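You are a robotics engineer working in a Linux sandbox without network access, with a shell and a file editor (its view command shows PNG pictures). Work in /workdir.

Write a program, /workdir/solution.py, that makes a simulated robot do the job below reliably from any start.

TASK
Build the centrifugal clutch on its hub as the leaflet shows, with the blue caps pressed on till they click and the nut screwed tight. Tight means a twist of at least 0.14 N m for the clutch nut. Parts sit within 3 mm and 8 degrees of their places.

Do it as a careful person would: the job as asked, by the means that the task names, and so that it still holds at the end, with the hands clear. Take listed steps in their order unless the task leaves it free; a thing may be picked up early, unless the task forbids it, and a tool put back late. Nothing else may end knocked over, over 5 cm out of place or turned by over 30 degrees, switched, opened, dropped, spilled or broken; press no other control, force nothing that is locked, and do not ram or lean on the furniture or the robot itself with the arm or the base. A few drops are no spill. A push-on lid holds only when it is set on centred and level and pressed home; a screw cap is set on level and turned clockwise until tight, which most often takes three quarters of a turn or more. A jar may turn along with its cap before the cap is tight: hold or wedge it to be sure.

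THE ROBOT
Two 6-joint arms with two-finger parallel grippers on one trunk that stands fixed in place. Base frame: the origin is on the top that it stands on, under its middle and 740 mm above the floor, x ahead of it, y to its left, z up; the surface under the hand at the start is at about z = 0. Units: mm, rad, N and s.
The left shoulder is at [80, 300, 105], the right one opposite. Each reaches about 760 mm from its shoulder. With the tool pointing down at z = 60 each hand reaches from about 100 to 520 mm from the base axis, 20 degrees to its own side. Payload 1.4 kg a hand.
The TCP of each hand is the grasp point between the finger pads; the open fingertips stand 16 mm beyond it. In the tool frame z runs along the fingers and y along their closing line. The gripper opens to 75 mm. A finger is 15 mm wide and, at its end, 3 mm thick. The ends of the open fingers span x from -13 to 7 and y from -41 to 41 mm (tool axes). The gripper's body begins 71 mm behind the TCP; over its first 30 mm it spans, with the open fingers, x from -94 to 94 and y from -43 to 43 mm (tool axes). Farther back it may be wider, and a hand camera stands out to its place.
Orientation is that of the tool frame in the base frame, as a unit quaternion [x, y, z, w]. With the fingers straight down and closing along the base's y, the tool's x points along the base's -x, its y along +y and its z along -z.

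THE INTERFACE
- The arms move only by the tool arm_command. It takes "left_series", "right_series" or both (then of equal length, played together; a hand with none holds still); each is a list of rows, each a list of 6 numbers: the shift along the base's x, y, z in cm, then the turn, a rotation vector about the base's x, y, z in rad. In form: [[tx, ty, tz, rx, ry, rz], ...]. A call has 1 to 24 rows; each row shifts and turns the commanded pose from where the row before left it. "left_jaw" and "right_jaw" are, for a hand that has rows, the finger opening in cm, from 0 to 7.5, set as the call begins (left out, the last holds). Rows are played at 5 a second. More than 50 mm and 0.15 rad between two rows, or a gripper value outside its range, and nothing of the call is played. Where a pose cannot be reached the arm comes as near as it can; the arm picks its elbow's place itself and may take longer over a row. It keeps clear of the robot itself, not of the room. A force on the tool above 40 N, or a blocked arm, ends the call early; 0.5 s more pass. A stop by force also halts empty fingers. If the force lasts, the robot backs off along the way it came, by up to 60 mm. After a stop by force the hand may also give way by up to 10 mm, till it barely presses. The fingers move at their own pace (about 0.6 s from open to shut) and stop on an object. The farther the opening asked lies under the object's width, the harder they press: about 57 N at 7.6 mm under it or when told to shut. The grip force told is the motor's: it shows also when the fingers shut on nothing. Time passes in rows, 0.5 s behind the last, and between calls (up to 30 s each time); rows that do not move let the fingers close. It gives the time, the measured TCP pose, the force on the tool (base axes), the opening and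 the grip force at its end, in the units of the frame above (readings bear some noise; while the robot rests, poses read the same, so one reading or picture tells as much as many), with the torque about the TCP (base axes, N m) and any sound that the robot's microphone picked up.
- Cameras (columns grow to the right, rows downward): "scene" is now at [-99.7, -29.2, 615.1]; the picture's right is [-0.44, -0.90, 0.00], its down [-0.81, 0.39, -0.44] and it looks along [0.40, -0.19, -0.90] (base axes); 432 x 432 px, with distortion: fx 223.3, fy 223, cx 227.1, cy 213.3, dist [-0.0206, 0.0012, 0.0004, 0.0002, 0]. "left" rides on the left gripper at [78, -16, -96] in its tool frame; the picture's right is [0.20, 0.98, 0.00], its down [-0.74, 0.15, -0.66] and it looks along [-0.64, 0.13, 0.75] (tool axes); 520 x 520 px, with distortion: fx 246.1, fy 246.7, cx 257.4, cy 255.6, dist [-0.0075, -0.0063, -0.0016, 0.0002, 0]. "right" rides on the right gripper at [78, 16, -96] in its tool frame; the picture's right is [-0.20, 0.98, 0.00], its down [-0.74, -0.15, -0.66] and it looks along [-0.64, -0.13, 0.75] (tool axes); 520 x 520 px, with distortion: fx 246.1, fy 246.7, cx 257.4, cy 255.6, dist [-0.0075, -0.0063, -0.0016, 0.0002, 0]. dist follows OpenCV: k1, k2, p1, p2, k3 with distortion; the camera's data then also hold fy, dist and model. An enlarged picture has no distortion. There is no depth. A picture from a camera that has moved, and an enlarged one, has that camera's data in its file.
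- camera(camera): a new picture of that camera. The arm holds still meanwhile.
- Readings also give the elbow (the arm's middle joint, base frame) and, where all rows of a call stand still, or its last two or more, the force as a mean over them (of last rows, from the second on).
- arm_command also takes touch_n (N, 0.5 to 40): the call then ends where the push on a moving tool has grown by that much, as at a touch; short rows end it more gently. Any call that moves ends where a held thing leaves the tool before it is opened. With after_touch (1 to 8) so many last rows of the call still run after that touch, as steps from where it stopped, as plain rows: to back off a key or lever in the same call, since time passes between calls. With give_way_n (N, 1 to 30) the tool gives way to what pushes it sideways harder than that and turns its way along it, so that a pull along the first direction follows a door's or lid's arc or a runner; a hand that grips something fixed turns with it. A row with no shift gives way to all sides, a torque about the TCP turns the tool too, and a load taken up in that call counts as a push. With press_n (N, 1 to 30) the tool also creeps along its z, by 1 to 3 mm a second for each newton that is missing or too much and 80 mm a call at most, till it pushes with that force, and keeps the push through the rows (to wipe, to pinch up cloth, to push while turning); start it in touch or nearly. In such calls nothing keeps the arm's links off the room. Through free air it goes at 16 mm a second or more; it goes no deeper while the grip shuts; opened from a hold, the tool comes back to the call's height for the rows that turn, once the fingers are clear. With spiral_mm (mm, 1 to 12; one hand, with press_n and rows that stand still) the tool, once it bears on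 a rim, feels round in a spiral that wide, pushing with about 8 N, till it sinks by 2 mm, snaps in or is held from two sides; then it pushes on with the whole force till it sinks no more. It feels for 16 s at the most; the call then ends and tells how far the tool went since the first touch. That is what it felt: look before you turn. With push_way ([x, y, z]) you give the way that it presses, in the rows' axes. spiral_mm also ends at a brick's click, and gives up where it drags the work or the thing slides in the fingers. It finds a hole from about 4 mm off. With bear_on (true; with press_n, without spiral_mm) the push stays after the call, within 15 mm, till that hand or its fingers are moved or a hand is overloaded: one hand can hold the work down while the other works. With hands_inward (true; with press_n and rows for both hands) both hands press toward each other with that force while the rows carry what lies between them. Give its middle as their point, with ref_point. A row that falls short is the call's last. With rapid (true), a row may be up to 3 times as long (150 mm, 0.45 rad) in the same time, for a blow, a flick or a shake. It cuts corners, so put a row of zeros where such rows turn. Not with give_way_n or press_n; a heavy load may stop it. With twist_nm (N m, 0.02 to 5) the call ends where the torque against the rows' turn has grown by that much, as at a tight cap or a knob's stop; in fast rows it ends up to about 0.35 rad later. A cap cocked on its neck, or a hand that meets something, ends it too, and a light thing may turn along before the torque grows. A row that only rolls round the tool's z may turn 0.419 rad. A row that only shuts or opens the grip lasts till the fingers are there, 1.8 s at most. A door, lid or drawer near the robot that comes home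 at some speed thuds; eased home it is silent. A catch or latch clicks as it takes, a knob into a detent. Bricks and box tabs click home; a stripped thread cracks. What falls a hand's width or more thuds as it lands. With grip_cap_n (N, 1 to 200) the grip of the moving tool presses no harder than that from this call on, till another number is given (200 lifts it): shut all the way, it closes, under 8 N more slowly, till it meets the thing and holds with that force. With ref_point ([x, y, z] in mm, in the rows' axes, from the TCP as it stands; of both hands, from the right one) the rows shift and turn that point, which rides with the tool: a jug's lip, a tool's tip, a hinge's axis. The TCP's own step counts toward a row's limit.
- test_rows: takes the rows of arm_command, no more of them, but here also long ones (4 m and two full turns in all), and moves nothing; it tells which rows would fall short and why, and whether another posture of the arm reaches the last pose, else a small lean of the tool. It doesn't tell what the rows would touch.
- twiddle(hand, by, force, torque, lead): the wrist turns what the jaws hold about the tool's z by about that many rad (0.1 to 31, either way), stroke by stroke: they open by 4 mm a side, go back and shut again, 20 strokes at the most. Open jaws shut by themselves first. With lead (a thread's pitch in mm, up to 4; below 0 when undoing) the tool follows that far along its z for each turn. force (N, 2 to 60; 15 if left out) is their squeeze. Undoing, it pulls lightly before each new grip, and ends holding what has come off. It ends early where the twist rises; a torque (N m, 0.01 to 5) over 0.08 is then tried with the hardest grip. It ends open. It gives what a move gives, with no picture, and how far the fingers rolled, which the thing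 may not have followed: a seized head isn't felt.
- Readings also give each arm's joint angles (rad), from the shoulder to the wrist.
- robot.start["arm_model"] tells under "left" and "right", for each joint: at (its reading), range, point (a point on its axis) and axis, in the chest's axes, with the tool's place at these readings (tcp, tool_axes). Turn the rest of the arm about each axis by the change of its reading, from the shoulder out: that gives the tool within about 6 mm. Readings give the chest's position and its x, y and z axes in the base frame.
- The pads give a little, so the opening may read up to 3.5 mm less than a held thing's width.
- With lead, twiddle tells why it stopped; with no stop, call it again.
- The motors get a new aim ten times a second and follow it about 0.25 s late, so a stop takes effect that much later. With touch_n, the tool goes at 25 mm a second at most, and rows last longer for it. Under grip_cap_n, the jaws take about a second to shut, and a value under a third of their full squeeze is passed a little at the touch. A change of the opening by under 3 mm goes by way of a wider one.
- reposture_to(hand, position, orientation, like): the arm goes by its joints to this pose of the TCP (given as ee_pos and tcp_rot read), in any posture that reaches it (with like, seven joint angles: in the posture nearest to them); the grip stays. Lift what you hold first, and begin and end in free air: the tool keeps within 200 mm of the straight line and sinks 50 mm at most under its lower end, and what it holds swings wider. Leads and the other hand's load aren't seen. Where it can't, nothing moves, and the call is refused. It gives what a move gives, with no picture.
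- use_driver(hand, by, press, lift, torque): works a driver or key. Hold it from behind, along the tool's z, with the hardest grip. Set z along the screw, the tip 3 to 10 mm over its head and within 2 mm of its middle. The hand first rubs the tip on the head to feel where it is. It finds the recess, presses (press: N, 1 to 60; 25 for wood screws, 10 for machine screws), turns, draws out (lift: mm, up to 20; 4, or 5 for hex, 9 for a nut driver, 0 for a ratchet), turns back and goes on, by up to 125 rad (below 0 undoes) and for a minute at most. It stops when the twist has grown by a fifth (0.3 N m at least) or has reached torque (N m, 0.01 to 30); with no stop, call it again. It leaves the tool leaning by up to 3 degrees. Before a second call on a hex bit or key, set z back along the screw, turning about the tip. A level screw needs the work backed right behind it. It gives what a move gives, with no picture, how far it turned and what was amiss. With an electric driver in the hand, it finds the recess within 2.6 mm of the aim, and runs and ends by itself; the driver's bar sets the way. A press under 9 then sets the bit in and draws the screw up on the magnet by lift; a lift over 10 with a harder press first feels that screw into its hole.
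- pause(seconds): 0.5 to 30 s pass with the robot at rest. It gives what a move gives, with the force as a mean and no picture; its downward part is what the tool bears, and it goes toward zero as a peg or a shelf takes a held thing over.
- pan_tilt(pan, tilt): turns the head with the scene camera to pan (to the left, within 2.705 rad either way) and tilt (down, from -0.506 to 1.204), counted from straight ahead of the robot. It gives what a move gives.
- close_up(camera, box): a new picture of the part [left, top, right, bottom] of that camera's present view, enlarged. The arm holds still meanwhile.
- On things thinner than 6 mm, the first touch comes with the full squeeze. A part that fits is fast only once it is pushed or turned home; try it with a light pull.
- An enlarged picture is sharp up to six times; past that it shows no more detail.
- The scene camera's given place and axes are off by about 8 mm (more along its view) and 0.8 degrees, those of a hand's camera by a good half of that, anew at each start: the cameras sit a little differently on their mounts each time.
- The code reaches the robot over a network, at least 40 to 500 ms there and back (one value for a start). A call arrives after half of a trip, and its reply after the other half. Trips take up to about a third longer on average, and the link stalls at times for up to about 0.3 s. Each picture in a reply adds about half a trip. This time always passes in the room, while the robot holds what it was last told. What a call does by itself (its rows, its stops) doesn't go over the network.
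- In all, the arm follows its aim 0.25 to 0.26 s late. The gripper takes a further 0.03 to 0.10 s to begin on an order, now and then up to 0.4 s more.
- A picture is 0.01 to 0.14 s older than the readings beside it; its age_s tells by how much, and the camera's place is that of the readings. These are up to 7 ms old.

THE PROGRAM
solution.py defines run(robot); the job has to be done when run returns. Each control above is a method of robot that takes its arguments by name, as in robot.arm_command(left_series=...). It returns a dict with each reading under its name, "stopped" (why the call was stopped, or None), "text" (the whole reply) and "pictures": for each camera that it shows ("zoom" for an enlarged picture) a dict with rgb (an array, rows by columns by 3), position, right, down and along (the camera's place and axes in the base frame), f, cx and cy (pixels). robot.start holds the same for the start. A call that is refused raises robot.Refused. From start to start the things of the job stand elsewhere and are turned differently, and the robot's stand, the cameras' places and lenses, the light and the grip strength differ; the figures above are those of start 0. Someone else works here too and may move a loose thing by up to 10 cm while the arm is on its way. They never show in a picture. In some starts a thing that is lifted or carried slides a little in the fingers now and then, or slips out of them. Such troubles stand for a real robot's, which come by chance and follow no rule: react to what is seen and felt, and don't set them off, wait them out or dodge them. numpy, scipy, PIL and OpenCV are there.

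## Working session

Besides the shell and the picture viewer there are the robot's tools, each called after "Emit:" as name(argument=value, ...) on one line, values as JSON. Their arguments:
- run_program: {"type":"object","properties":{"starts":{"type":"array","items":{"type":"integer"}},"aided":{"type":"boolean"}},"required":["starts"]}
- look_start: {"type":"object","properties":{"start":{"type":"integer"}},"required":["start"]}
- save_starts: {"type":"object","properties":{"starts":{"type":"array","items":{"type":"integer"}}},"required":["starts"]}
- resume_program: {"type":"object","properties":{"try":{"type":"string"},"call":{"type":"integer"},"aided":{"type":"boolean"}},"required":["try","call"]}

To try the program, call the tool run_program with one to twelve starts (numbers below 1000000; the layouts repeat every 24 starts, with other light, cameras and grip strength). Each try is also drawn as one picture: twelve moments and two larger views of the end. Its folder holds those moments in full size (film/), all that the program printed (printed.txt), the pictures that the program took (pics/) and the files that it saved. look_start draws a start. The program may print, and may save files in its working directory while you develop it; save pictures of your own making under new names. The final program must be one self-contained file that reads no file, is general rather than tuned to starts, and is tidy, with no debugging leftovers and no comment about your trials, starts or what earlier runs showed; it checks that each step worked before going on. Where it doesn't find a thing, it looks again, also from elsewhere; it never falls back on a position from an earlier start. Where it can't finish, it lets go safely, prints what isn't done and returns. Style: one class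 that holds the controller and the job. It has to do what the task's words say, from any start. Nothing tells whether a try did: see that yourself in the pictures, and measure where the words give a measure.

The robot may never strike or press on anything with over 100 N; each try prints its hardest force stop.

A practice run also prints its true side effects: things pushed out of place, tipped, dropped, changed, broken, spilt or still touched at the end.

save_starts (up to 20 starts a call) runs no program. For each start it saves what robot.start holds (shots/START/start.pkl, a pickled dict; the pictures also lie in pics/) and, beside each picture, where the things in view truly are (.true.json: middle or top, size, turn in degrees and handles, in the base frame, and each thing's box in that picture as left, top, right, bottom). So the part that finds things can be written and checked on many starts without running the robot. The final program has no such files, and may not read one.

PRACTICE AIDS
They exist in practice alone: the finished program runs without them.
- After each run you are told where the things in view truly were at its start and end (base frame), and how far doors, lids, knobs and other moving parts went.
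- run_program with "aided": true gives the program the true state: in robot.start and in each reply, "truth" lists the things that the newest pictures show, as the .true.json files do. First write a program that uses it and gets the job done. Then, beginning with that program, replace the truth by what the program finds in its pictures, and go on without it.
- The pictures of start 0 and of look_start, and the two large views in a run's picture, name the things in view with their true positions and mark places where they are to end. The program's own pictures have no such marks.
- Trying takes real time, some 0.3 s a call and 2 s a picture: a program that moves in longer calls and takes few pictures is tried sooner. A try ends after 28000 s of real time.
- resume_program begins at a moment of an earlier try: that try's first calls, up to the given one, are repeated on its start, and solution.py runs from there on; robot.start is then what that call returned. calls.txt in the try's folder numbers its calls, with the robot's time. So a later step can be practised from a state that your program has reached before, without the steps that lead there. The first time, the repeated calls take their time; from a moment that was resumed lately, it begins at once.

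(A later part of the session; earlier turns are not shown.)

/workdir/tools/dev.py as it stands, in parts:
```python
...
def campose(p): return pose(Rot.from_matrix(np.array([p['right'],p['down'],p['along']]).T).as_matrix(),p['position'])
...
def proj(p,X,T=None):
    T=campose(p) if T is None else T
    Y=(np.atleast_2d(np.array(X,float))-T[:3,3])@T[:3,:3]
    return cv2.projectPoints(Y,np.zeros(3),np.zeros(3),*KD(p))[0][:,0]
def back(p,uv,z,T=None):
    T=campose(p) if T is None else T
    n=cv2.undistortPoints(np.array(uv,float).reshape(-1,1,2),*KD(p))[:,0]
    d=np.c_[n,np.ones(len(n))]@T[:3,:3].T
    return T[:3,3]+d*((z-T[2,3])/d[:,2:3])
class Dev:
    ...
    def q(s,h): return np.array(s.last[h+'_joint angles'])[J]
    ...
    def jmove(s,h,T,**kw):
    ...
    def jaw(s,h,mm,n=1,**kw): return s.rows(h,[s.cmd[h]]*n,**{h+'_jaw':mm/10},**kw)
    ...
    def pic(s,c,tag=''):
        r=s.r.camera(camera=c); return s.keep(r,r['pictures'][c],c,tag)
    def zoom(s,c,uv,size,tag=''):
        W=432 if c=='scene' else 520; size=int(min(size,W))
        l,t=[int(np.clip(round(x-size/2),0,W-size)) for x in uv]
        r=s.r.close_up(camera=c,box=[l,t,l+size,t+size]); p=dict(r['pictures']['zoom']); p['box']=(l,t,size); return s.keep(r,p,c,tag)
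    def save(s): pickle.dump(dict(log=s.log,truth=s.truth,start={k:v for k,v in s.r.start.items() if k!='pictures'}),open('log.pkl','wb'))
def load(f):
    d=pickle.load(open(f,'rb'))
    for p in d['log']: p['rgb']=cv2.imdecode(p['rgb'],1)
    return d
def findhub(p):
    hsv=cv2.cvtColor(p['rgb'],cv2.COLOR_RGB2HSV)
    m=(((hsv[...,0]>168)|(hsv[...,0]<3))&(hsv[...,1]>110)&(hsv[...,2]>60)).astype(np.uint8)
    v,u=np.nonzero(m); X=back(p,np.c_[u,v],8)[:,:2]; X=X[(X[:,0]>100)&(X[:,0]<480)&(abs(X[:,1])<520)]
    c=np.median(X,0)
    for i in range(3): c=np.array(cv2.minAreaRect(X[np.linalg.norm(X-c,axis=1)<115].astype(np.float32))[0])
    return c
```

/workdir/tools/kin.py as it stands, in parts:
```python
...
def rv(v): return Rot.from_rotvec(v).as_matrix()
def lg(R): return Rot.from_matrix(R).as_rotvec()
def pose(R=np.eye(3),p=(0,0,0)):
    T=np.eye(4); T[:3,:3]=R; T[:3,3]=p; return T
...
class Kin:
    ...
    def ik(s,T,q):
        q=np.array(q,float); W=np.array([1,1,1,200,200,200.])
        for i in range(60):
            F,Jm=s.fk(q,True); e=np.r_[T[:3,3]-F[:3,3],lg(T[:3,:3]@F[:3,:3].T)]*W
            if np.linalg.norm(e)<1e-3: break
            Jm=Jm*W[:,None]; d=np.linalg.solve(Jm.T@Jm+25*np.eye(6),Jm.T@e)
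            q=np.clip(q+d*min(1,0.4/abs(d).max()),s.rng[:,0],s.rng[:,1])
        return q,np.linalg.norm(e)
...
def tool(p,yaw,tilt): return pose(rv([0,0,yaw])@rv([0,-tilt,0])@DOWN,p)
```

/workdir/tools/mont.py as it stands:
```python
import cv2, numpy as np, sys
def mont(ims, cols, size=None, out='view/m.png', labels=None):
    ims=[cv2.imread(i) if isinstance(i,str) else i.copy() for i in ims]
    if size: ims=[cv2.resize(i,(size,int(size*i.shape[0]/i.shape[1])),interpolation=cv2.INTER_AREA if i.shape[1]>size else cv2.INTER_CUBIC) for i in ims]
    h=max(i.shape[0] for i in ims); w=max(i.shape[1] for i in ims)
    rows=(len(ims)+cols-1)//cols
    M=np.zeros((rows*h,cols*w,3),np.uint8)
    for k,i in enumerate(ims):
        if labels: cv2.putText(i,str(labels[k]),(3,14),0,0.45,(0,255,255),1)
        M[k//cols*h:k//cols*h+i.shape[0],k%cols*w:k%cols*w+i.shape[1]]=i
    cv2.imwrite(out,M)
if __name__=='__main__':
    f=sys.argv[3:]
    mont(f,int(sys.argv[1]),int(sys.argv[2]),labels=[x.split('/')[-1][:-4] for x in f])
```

Emit:
run_program(starts=[0], aided=true)

```text
start 0: the program ran to its end; ended at 56 s after 42 calls; force stops 0; side effects: none; picture: runs/005_start0/film.png
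truly, at the start (base frame, mm): clutch shoe middle [165.0, -340.0, 8.0], turned -107.0 degrees; clutch shoe middle [434.0, -150.0, 8.0], turned 77.0 degrees; bronze pivot bush middle [255.0, 162.0, 17.0], turned -33.0 degrees; clutch shoe middle [249.0, -364.0, 8.0], turned -4.0 degrees; side plate middle [129.0, -520.0, 6.0], turned 174.0 degrees; needle bearing middle [311.0, -258.0, 24.0], turned 56.0 degrees; sprocket drum middle [451.0, -295.0, 24.0], turned 9.0 degrees; thrust washer middle [313.0, 38.0, 16.0], turned -103.0 degrees; blue retaining cap middle [250.0, 111.0, 14.0], turned -120.0 degrees; blue retaining cap middle [106.0, 170.0, 5.0], turned 134.0 degrees; clutch nut middle [264.0, -263.0, 8.0], turned 19.0 degrees; hand cleaner tin middle [665.0, 270.0, 50.0], turned -100.0 degrees; clutch leaflet middle [629.0, -130.0, 133.0], turned -90.0 degrees; rusty recoil spring middle [570.0, 520.0, 7.0], turned -90.0 degrees; scrap tray middle [170.0, 515.0, 14.0], turned -90.0 degrees; gasket set carton middle [675.0, -630.0, 55.0], turned -94.0 degrees
truly, at the end (base frame, mm): bronze pivot bush middle [431.0, 49.0, 8.0], turned -32.0 degrees; clutch shoe middle [165.0, -340.0, 8.0], turned -107.0 degrees; rubber damper middle [374.0, -33.0, 7.0], turned 96.0 degrees; clutch shoe middle [434.0, -150.0, 8.0], turned 77.0 degrees; bronze pivot bush middle [255.0, 162.0, 17.0], turned -33.0 degrees; rubber damper middle [413.0, -11.0, 7.0], turned -162.0 degrees; clutch shoe middle [249.0, -364.0, 8.0], turned -4.0 degrees; side plate middle [129.0, -520.0, 6.0], turned 174.0 degrees; thrust washer middle [313.0, 38.0, 16.0], turned -103.0 degrees; blue retaining cap middle [448.0, 11.0, 5.0], turned -28.0 degrees; blue retaining cap middle [250.0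, 111.0, 14.0], turned -120.0 degrees; blue retaining cap middle [106.0, 170.0, 5.0], turned 134.0 degrees; clutch nut middle [264.0, -263.0, 8.0], turned 19.0 degrees; hand cleaner tin middle [665.0, 270.0, 50.0], turned -100.0 degrees; rusty recoil spring middle [570.0, 520.0, 7.0], turned -90.0 degrees; scrap tray middle [170.0, 515.0, 14.0], turned -90.0 degrees
[ 305.06 -134.28]
[ 0.38 -0.93 -1.9 ] [0.23 0.29 0.11]
[-1.08 -1.23  1.  ] [ 0.07 -0.14  0.04]
unreachable 9.968667230757193
[ 1.03 -0.56 -1.2 ] [-0.48  0.17 -0.32]
[0.64 0.39 0.  ] [ 0.1   0.21 -0.25]
[-1.52  1.17  0.3 ] [-0.03  0.13  0.35]
[-0.87  0.27 -0.6 ] [-0.36  0.3   0.07]
[-1.61 -0.19 -0.3 ] [ 0.21 -0.23  0.02]
[ 0.46  0.2  -0.9 ] [-0.41 -0.02  0.42]
[ 0.23 -2.23  1.  ] [ 0.13  0.19 -0.29]
```

```bash
cd /workdir; python3 - <<'E'
import sys; sys.path.insert(0,'tools')
from dev import *; from mont import *
d=load('runs/005_start0/log.pkl')
L=[p for p in d['log'] if 'box' in p]
mont([p['rgb'][...,::-1] for p in L]+[d['log'][0]['rgb'][...,::-1]],4,520,labels=range(99))
print([p['rgb'].shape for p in L])
E
```

```text
[(520, 520, 3), (520, 520, 3), (520, 520, 3), (520, 520, 3), (520, 520, 3), (520, 520, 3), (520, 520, 3), (520, 520, 3), (520, 520, 3), (432, 432, 3), (432, 432, 3)]
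```

View /workdir/view/m.png

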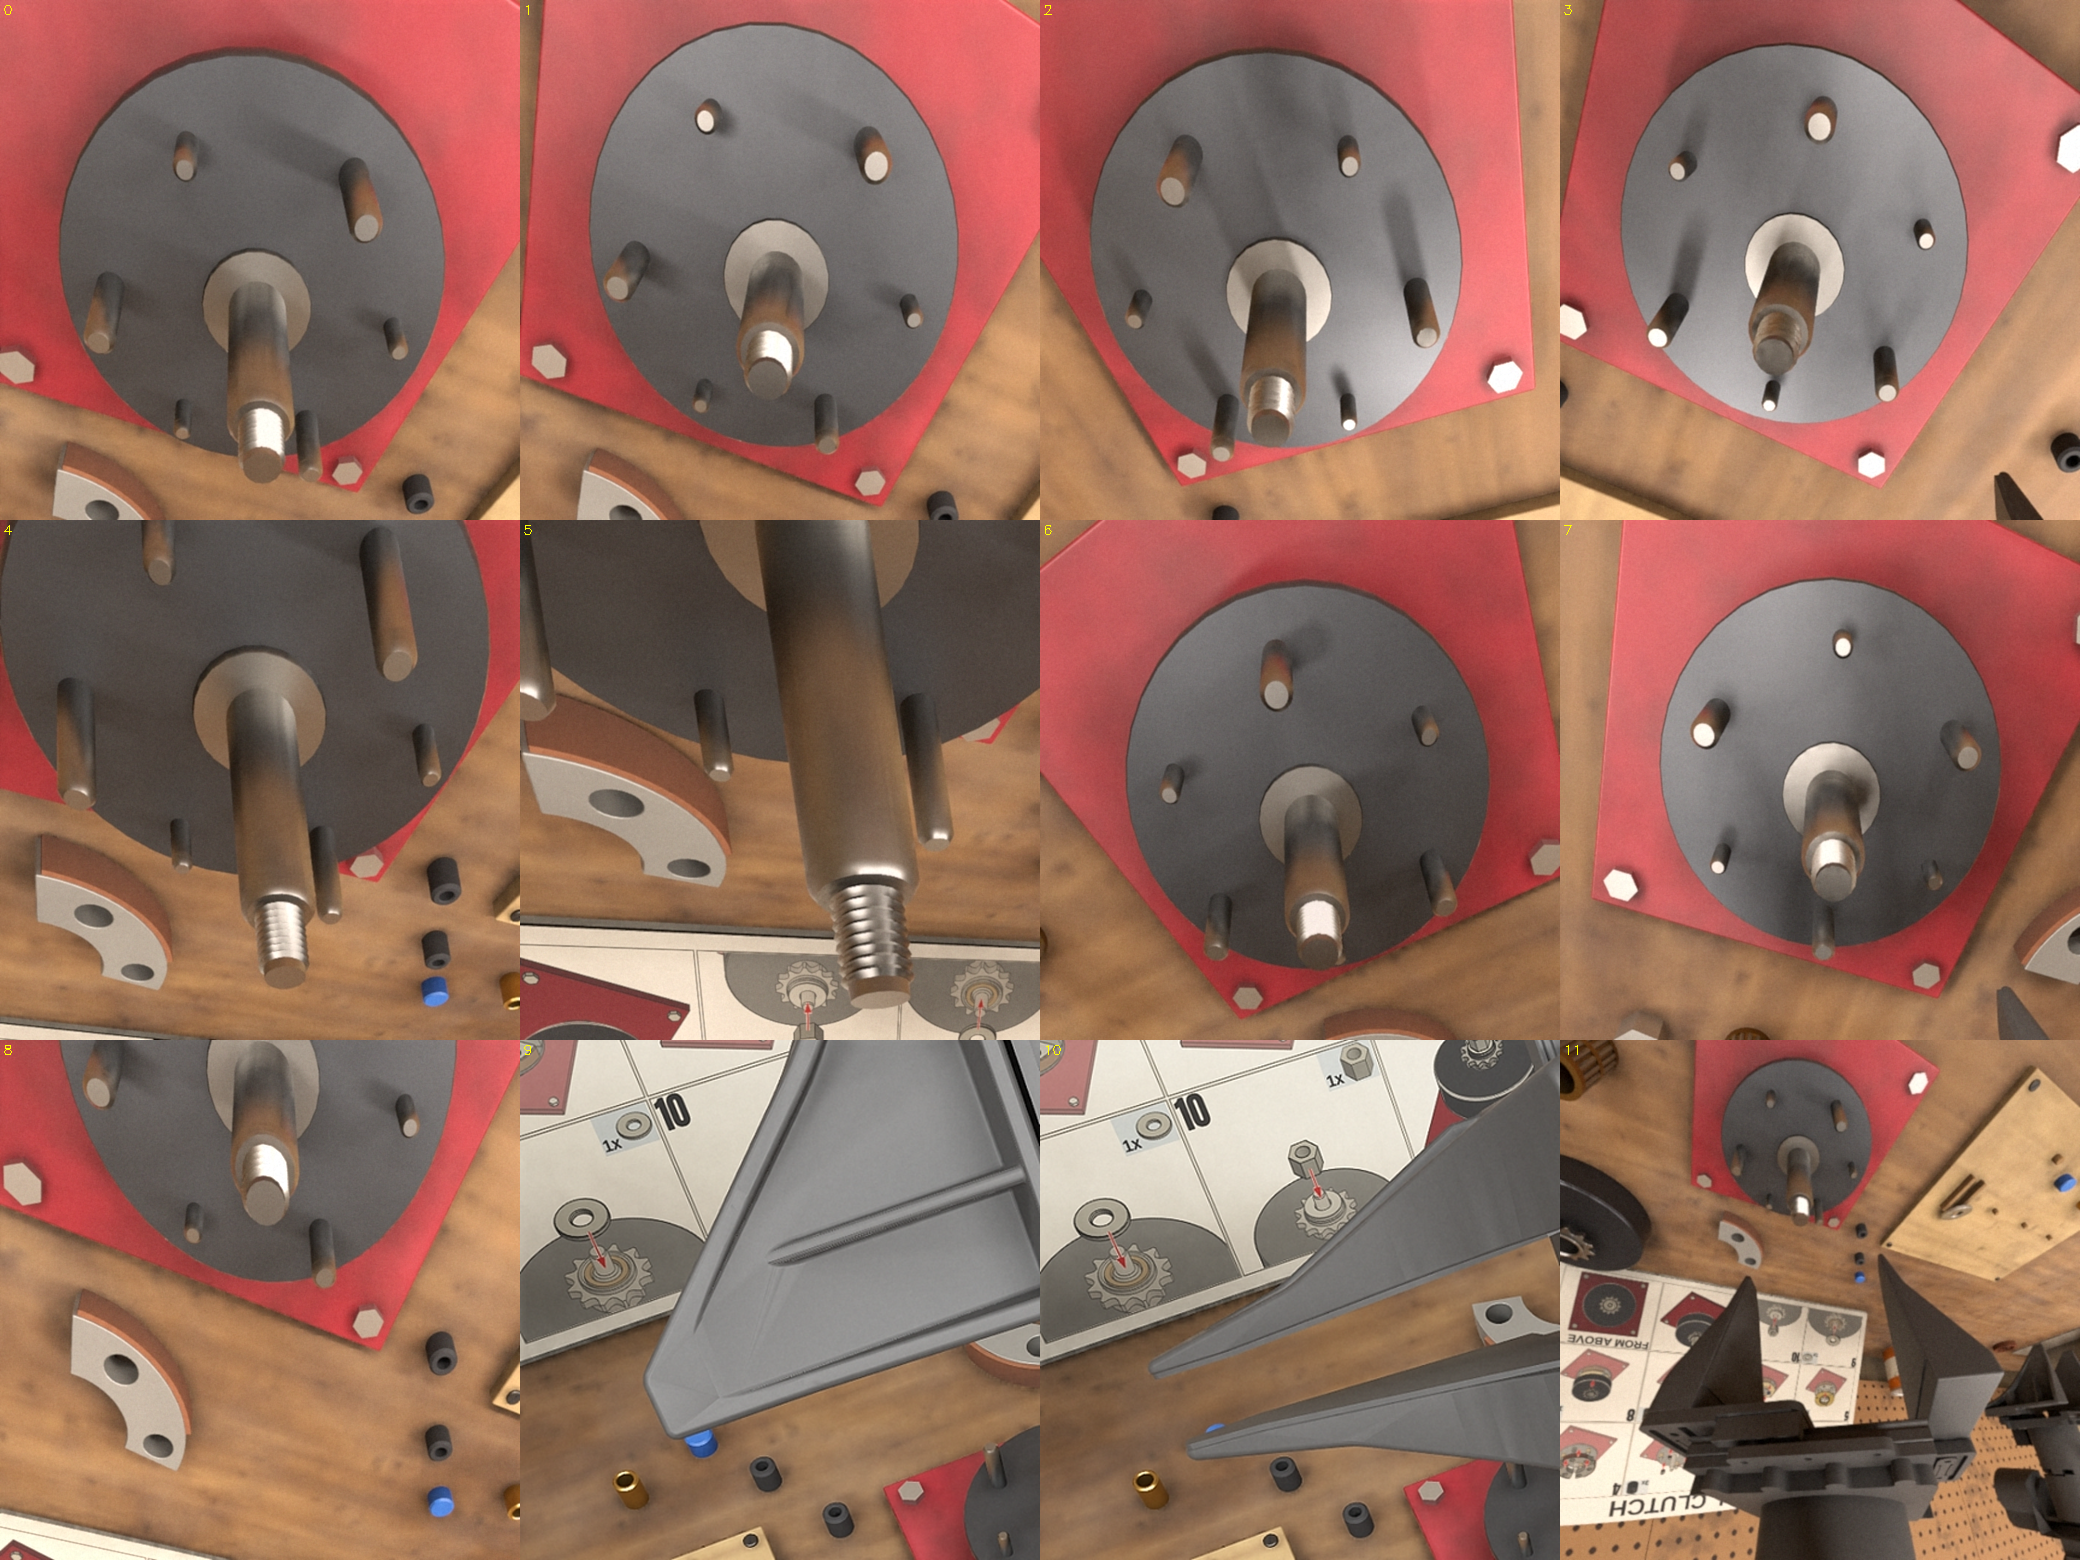

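```bash
cd /workdir; cat > tools/ba0.py <<'E'
import sys; sys.path.insert(0,'tools')
from dev import *
from scipy.optimize import least_squares
d=load('runs/005_start0/log.pkl')
L=[p for p in d['log'] if 'box' in p][:9]
O=[dict(L1=(367,228),L2=(98,339),L3=(309,473),S1=(184,169),S2=(399,350),S3=(182,432),T=(261,464),C1=(359,490),B1=(346,471),B2=(16,367)),
dict(L1=(876,166),L2=(617,286),L3=(827,445),S1=(706,121),S2=(913,318),S3=(701,405),T=(768,377),C1=(881,505),B1=(870,483),B2=(549,361)),
dict(L1=(1428,336),S2=(1349,424),L3=(1222,452),S3=(1135,318),L2=(1173,190),S1=(1350,165),B1=(1192,465),B0=(1504,376),C1=(1182,485),C0=(1535,388),T=(1270,428)),
dict(L1=(1887,392),S2=(1770,404),L3=(1658,337),S3=(1677,171),L2=(1819,126),S1=(1926,240),T=(1774,355),B0=(1871,464),B1=(1572,321),C0=(1882,488)),
dict(L1=(397,665),L2=(78,798),L3=(332,917),S1=(160,571),S2=(431,778),S3=(182,865),T=(285,975),B1=(365,864),C1=(378,881)),
dict(S3=(720,776),L3=(936,843),T=(880,998),C1=(993,743)),
dict(L1=(1276,694),S2=(1430,736),L3=(1444,906),L2=(1216,949),S1=(1169,793),T=(1318,951),B1=(1546,859),B2=(1247,998),C2=(1241,1018)),
dict(L1=(1704,733),S2=(1843,647),L3=(1968,756),S3=(1934,883),L2=(1767,950),S1=(1718,865),T=(1834,879),B2=(1926,975),C2=(1938,996),B3=(1620,885),C3=(1593,897)),
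dict(L2=(97,1091),S3=(192,1235),L3=(324,1278),S2=(409,1127),T=(265,1200),B1=(368,1322),C1=(380,1350),B2=(22,1184))]
O[8].update(D1=(442,1361),D2=(439,1450),CAP=(441,1508)); O[4].update(D1=(446,893),D2=(437,961),CAP=(435,1000)); O[0].update(D1=(420,502))
known=dict(D1=(374,-33,14),D2=(413,-11,14),CAP=(448,11,10))
names=sorted({k for o in O for k in o})
X0=[]
for n in names:
    z=dict(L=50,S=35,T=90,B=12,C=8,D=14)[n[0]]
    X0.append(np.mean([back(p,np.array(o[n])%520,z)[0] for p,o in zip(L,O) if n in o],0))
def un(x):
    Ts=[campose(p)@pose(rv(x[6*i+3:6*i+6]),x[6*i:6*i+3]) for i,p in enumerate(L)]
    return Ts,dict(zip(names,x[54:].reshape(-1,3)))
def f(x):
    Ts,X=un(x); r=[]
    for p,o,T in zip(L,O,Ts): r+=list((proj(p,[X[n] for n in o],T)-np.array(list(o.values()))%520).ravel())
    D=x[:54].reshape(9,6); r+=list(((D-D.mean(0))/[3,3,3,.02,.02,.02]).ravel())+list(D.mean(0)/[10,10,10,.1,.1,.1])
    for n in known: r+=list((X[n]-known[n])/.4)
    for g in('L','S','B'):
        z=np.array([X[n][2] for n in names if n[0]==g]); r+=list((z-z.mean())/.1)
    return np.array(r)
s=least_squares(f,np.r_[np.zeros(54),np.ravel(X0)]); Ts,X=un(s.x); print(np.sqrt(np.mean(s.fun**2)))
for n in names:
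    e=X[n]-X['T']; print(n,X[n],np.hypot(*e[:2]).round(2),np.degrees(np.arctan2(e[1],e[0])).round(1))
for p,T in zip(L,Ts): C=campose(p); print(T[:3,3]-C[:3,3],np.degrees(lg(T[:3,:3]@C[:3,:3].T)),np.degrees(lg(C[:3,:3].T@T[:3,:3])),p['box'],p['f'],p['cx'],p['cy'])
pickle.dump((Ts,X),open('ba0.pkl','wb'))
E
python3 tools/ba0.py
```

```text
2.9648228509969354
B0 [259.98 -65.94  10.36] 80.39 131.5
B1 [373.58 -65.67  10.42] 85.4 45.1
B2 [ 373.12 -179.59   10.3 ] 80.26 -41.8
B3 [ 262.57 -183.29   10.36] 76.4 -131.6
C0 [249.97 -56.25   6.95] 94.28 132.2
C1 [382.29 -55.99   8.84] 98.4 45.5
C2 [ 391.57 -193.75   -6.86] 103.46 -40.8
C3 [ 452.5   361.58 1076.33] 507.2 74.1
CAP [447.79  11.3   10.03] 192.32 45.6
D1 [374.54 -33.14  14.2 ] 111.37 56.6
D2 [413.02 -11.15  13.89] 152.22 49.1
L1 [ 281.15 -116.29   63.43] 33.59 163.0
L2 [ 320.46 -158.46   63.81] 33.12 -77.5
L3 [ 338.73 -101.02   63.21] 35.76 44.6
S1 [ 289.88 -148.69   50.44] 32.49 -136.0
S2 [306.07 -91.49  50.54] 35.38 101.7
S3 [ 347.58 -133.92   50.28] 35.19 -12.8
T [ 313.26 -126.13   97.31] 0.0 0.0
[ -0.07   2.51 -13.86] [ 1.93 -1.72  1.2 ] [-2.26  1.73  0.17] (140, 1, 200) 628.2 305.6 658.8
[ -2.93  -0.37 -14.7 ] [ 2.45 -1.91  1.07] [-2.68  1.86  0.33] (140, 0, 200) 627.9 305.6 661.2
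[ -2.53   3.3  -15.23] [ 1.9  -2.27  0.41] [-2.49 -0.63 -1.54] (145, 12, 200) 630.7 292.6 631.3
[ -5.58   1.02 -13.61] [ 2.35 -2.65 -0.21] [-0.89 -2.72 -2.1 ] (150, 32, 200) 632.8 279.6 579.8
[  1.57   3.44 -11.81] [ 1.35 -1.39  1.59] [-1.63  1.9   0.17] (121, 0, 200) 626.2 355.1 660.9
[ 0.19  3.14 -8.64] [ 1.27 -1.08  0.83] [-1.39  1.06  0.66] (80, 0, 200) 621.1 461.3 659.7
[-1.25  0.3  -9.76] [ 2.67 -1.41  1.91] [0.06 3.39 1.15] (143, 13, 200) 630.9 297.8 628.7
[-1.3   1.86 -8.45] [ 2.06 -1.68  3.77] [ 1.44  4.17 -1.35] (149, 34, 200) 632.8 282.0 574.5
[ -5.09  -0.96 -17.23] [ 2.05 -2.12  0.96] [-2.67  1.53  0.37] (123, 0, 200) 626.5 349.9 660.9
```

```bash
cd /workdir; sed -i 's/,C3=(1593,897)//' tools/ba0.py; cat >> tools/ba0.py <<'E'
for p,o,T in zip(L,O,Ts): print({n:(proj(p,X[n],T)[0]-np.array(o[n])%520).round(0).tolist() for n in o if np.abs(proj(p,X[n],T)[0]-np.array(o[n])%520).max()>2})
E
sed -i 's/np.ravel(X0)\])/np.ravel(X0)],loss="soft_l1",x_scale="jac")/; s/,p\[.box.\],p\[.f.\],p\[.cx.\],p\[.cy.\]//' tools/ba0.py; python3 tools/ba0.py
```

```text
3.5243542291028787
B0 [251.49 -68.79  11.28] 85.87 135.4
B1 [372.69 -68.1   11.28] 85.55 45.4
B2 [ 374.13 -189.84   11.29] 86.45 -44.7
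B3 [ 251.8  -191.28   11.29] 87.03 -134.4
C0 [240.57 -59.     8.3 ] 100.52 135.8
C1 [382.59 -57.38   7.77] 100.15 45.7
C2 [ 385.06 -199.98    6.55] 101.35 -44.4
CAP [447.95  11.27  10.21] 194.93 46.0
D1 [374.03 -33.18  13.82] 113.84 57.4
D2 [413.08 -11.15  14.  ] 154.88 49.6
L1 [ 276.59 -119.02   64.48] 37.43 164.4
L2 [ 321.86 -165.42   64.44] 37.51 -75.8
L3 [ 339.4  -102.84   64.41] 37.46 44.4
S1 [ 285.91 -155.34   51.63] 37.49 -135.5
S2 [303.22 -92.88  51.62] 37.39 104.6
S3 [ 348.74 -139.21   51.6 ] 37.49 -15.7
T [ 312.65 -129.06  102.29] 0.0 0.0
[-7.16 -1.03  3.35] [ 0.42 -0.91  1.27] [-0.93  1.11 -0.72]
[-5.49 -0.55  4.04] [ 0.56 -0.58  1.26] [-0.73  1.12 -0.66]
[-2.44 -4.68  3.39] [ 0.64 -0.88  1.25] [-0.84  0.58 -1.32]
[ 0.62 -3.9   4.62] [ 0.94 -0.71  1.01] [-0.52 -0.13 -1.46]
[-8.8  -2.55  1.  ] [ 0.18 -1.15  1.62] [-0.92  1.61 -0.74]
[-8.99 -2.89 -0.76] [ 0.01 -1.29  1.09] [-0.98  1.25 -0.57]
[-6.63  5.43  5.55] [ 0.44 -0.54  1.55] [-0.21  1.61 -0.48]
[-1.75  6.56  8.04] [ 0.75 -0.91  1.5 ] [ 0.44  1.81 -0.4 ]
[-7.26 -1.15  2.89] [ 0.22 -0.78  1.23] [-0.72  1.07 -0.72]
{}
{}
{}
{}
{'S3': [0.0, 3.0]}
{}
{'S2': [-2.0, -0.0]}
{'L2': [56.0, 0.0]}
{}
```

```bash
cd /workdir; python3 - <<'E'
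import sys,json; sys.path.insert(0,'tools')
from dev import *
for s in range(24):
    d=pickle.load(open(f'shots/{s}/start.pkl','rb')); c=findhub(d['pictures']['scene'])
    P=np.array([t['centre'][:2] for cam in ['scene','left','right'] for t in json.load(open(f'shots/{s}/pics/000_{cam}.true.json'))['things'] if any(k in t['name'] for k in('shoe','bush','side p','needle','drum','thrust','blue','nut','damper'))])
    print(s,c.round(0),'dL %.0f dR %.0f'%(np.hypot(*(c-[60,300])),np.hypot(*(c-[60,-300]))),(P-c).min(0).round(0),(P-c).max(0).round(0),'far %.0f'%np.linalg.norm(P-c,axis=1).max(), 'rmin/max',(lambda r:(int(r.min()),int(r.max())))(np.minimum(np.linalg.norm(P-[60,300],axis=1),np.linalg.norm(P-[60,-300],axis=1))),d['pictures']['scene']['f'])
E
```

```text
0 [ 305. -134.] dL 499 dR 296 [-199. -386.] [146. 304.] far 424 rmin/max (112, 402) 223.3
1 [315.  75.] dL 340 dR 453 [-226. -400.] [181. 198.] far 408 rmin/max (169, 481) 231.5
2 [273. -84.] dL 439 dR 303 [-192. -412.] [155. 286.] far 424 rmin/max (225, 472) 192.2
3 [300. 171.] dL 273 dR 528 [-154. -343.] [186. 405.] far 406 rmin/max (214, 447) 195.7
4 [ 301. -383.] dL 725 dR 255 [-347. -216.] [330. 342.] far 402 rmin/max (153, 573) 207.3
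5 [298. -21.] dL 399 dR 367 [-173. -354.] [144. 374.] far 379 rmin/max (183, 473) 187.7
6 [ 303. -131.] dL 495 dR 296 [-144. -317.] [166. 398.] far 399 rmin/max (169, 500) 230.4
7 [304. -71.] dL 444 dR 334 [-241. -326.] [228. 263.] far 398 rmin/max (135, 481) 228.3
8 [318. -76.] dL 456 dR 342 [-211. -339.] [152. 397.] far 397 rmin/max (133, 461) 236.3
9 [309.  83.] dL 330 dR 457 [-152. -350.] [201. 240.] far 360 rmin/max (133, 469) 199.4
10 [ 310. -136.] dL 503 dR 299 [-258. -388.] [179. 198.] far 390 rmin/max (168, 496) 189.8
11 [291.  71.] dL 325 dR 437 [-131. -304.] [211. 314.] far 370 rmin/max (199, 449) 184.6
12 [312.  73.] dL 339 dR 450 [-175. -406.] [190. 367.] far 411 rmin/max (229, 457) 195.0
13 [314. -74.] dL 452 dR 340 [-186. -351.] [176. 403.] far 405 rmin/max (186, 434) 204.4
14 [271. 313.] dL 211 dR 648 [-242. -291.] [178. 248.] far 346 rmin/max (142, 418) 243.6
15 [306. -27.] dL 409 dR 368 [-180. -300.] [191. 383.] far 393 rmin/max (164, 455) 204.0
16 [ 311. -143.] dL 509 dR 296 [-133. -333.] [185. 432.] far 433 rmin/max (122, 493) 192.9
17 [ 319. -132.] dL 503 dR 309 [-129. -325.] [157. 445.] far 451 rmin/max (154, 442) 221.6
18 [309. 152.] dL 290 dR 517 [-220. -284.] [140. 426.] far 437 rmin/max (192, 425) 239.3
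19 [306. -41.] dL 421 dR 357 [-230. -368.] [134. 334.] far 381 rmin/max (183, 447) 181.0
20 [316. -33.] dL 420 dR 369 [-162. -323.] [124. 364.] far 378 rmin/max (150, 441) 206.0
21 [ 316. -122.] dL 494 dR 312 [-191. -332.] [136. 372.] far 384 rmin/max (142, 449) 195.0
22 [ 310. -126.] dL 494 dR 305 [-207. -438.] [154. 446.] far 447 rmin/max (107, 479) 207.7
23 [ 304. -128.] dL 493 dR 299 [-172. -395.] [169. 423.] far 423 rmin/max (103, 488) 196.8
```

Emit:
look_start(start=4)

```text
clock: 0.0
left_ee_pos: [398.2, 297.0, 112.9]
left_tcp_rot: [0.001, 1.0, -0.002, -0.01]
left_ft_force: [0.6, 0.0, 0.4]
left_torque: [0.03, -0.01, 0.0]
left_opening: 75.0
left_grip_force: 0.1
left_joint angles: [0.007, 0.449, 0.0, 1.325, 1.386, 1.567, 0.005]
left_elbow: [194.8, 299.2, 343.1]
right_ee_pos: [158.2, -540.6, 119.7]
right_tcp_rot: [-0.001, 1.0, -0.005, -0.004]
right_ft_force: [0.4, -0.9, 0.2]
right_torque: [-0.05, 0.03, 0.0]
right_opening: 75.0
right_grip_force: 0.2
right_joint angles: [-1.03, 0.023, 0.0, 1.824, 1.288, 1.583, -1.03]
right_elbow: [74.0, -322.0, 368.9]
chest position: [0.0, 0.1, 105.0]
chest axes: [[1.0, 0.0, 0.0], [0.0, 1.0, 0.0], [0.0, 0.0, 1.0]]
head pan, tilt: [-0.363, 1.082]
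pictures: runs/006_start4/pics/000_scene.png, runs/006_start4/pics/000_right.png, runs/006_start4/pics/000_left.png
```

```bash
cd /workdir; python3 tools/mont.py 2 700 runs/006_start4/pics/000_scene.png runs/006_start4/pics/000_right.png; grep -o '"name": "clutch leaflet"[^}]*' shots/4/pics/000_scene.true.json;  grep -o '"name": "clutch leaflet"[^}]*' shots/1/pics/000_scene.true.json
```

```text
"name": "clutch leaflet", "centre": [100.0, -635.0, 133.0], "size": [420.0, 193.0, 265.0], "yaw": 135.0, "tilt": 0, "foot_top_z": [0.0, 265.0], "box": [328, 94, 459, 258]
```

View /workdir/view/m.png

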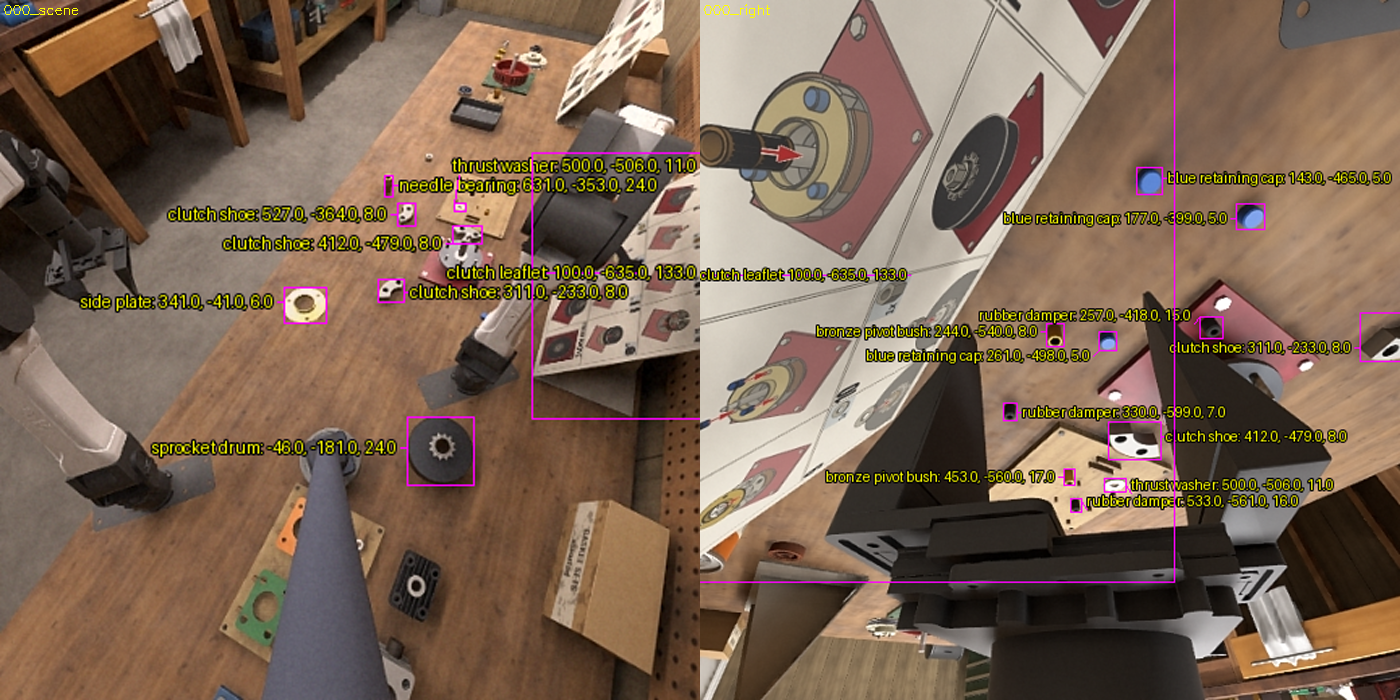

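```bash
cd /workdir; cat > solution.py <<'E'
import sys; sys.path.insert(0,'/workdir/tools')
from dev import *
def run(robot):
    d=Dev(robot); rng=np.random.default_rng(int(robot.start['pictures']['scene']['f']*10))
    c=findhub(robot.start['pictures']['scene'])
    B=dict(left=np.array([60,300.]),right=np.array([60,-300.]))
    park={h:tool([230,B[h][1],150],0,0) for h in B}
    for h in B: d.jmove(h,park[h])
    robot.pan_tilt(pan=float(np.arctan2(c[1],c[0]+400)),tilt=1.1)
    p=d.pic('scene','over')
    g=np.mgrid[-120:700:20,-700:700:20].reshape(2,-1).T
    g=g[(np.linalg.norm(g-c,axis=1)<500)&(g[:,0]>(-120 if c[1]<-300 else 0))&(g[:,0]<(700 if c[1]<-300 else 590))]
    uv=proj(p,np.c_[g,np.zeros(len(g))]); uv=uv[(uv>3).all(1)&(uv<428).all(1)]
    lo=uv.min(0); cells=np.unique(((uv-lo)//66).astype(int),axis=0)
    for k in cells: d.zoom('scene',lo+k*66+33,72,'tile')
    near='left' if c[1]>0 else 'right'
    for h in B:
        for o in (75,40,12,0):
            d.jaw(h,o); d.zoom(h,(260,260),200,'jaw')
        d.jaw(h,75)
        n=0
        for it in range(3000):
            P=np.r_[rng.uniform(150,470),rng.uniform(-500,500),rng.uniform(135,200)]
            v=P[:2]-B[h]
            if np.linalg.norm(v)<200 or np.linalg.norm(P[:2]-c)>(300 if h==near else 420) or P[1]*np.sign(B[h][1])<-90 or (c[1]<-300 and P[1]<-420): continue
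            a=np.arctan2(v[1],v[0]); tilt=rng.uniform(0,0.6)
            T=tool(P,a,tilt)@pose(rv([0,0,rng.uniform(-1.9,1.9)])); T[:3,:3]=rv(rng.normal(0,0.15,3))@T[:3,:3]
            pp=robot.start['pictures'][h]; C=T@np.linalg.inv(pose(Rot.from_quat(robot.start[h+'_tcp_rot']).as_matrix(),robot.start[h+'_ee_pos']))@campose(pp)
            if (np.r_[c,30]-C[:3,3])@C[:3,2]<50 or C[2,3]<150: continue
            u=proj(pp,[*c,30],C)[0]
            if not(80<u[0]<440 and 70<u[1]<190): continue
            if d.kin[h].ik(T,d.q(h))[1]>0.5: continue
            if d.jmove(h,T) is None: continue
            d.jaw(h,75); d.pic(h,'hub'); n+=1
            if n==(10 if h==near else 6): break
        d.jmove(h,park[h])
    d.save()
E
```

```text
(no output)
```

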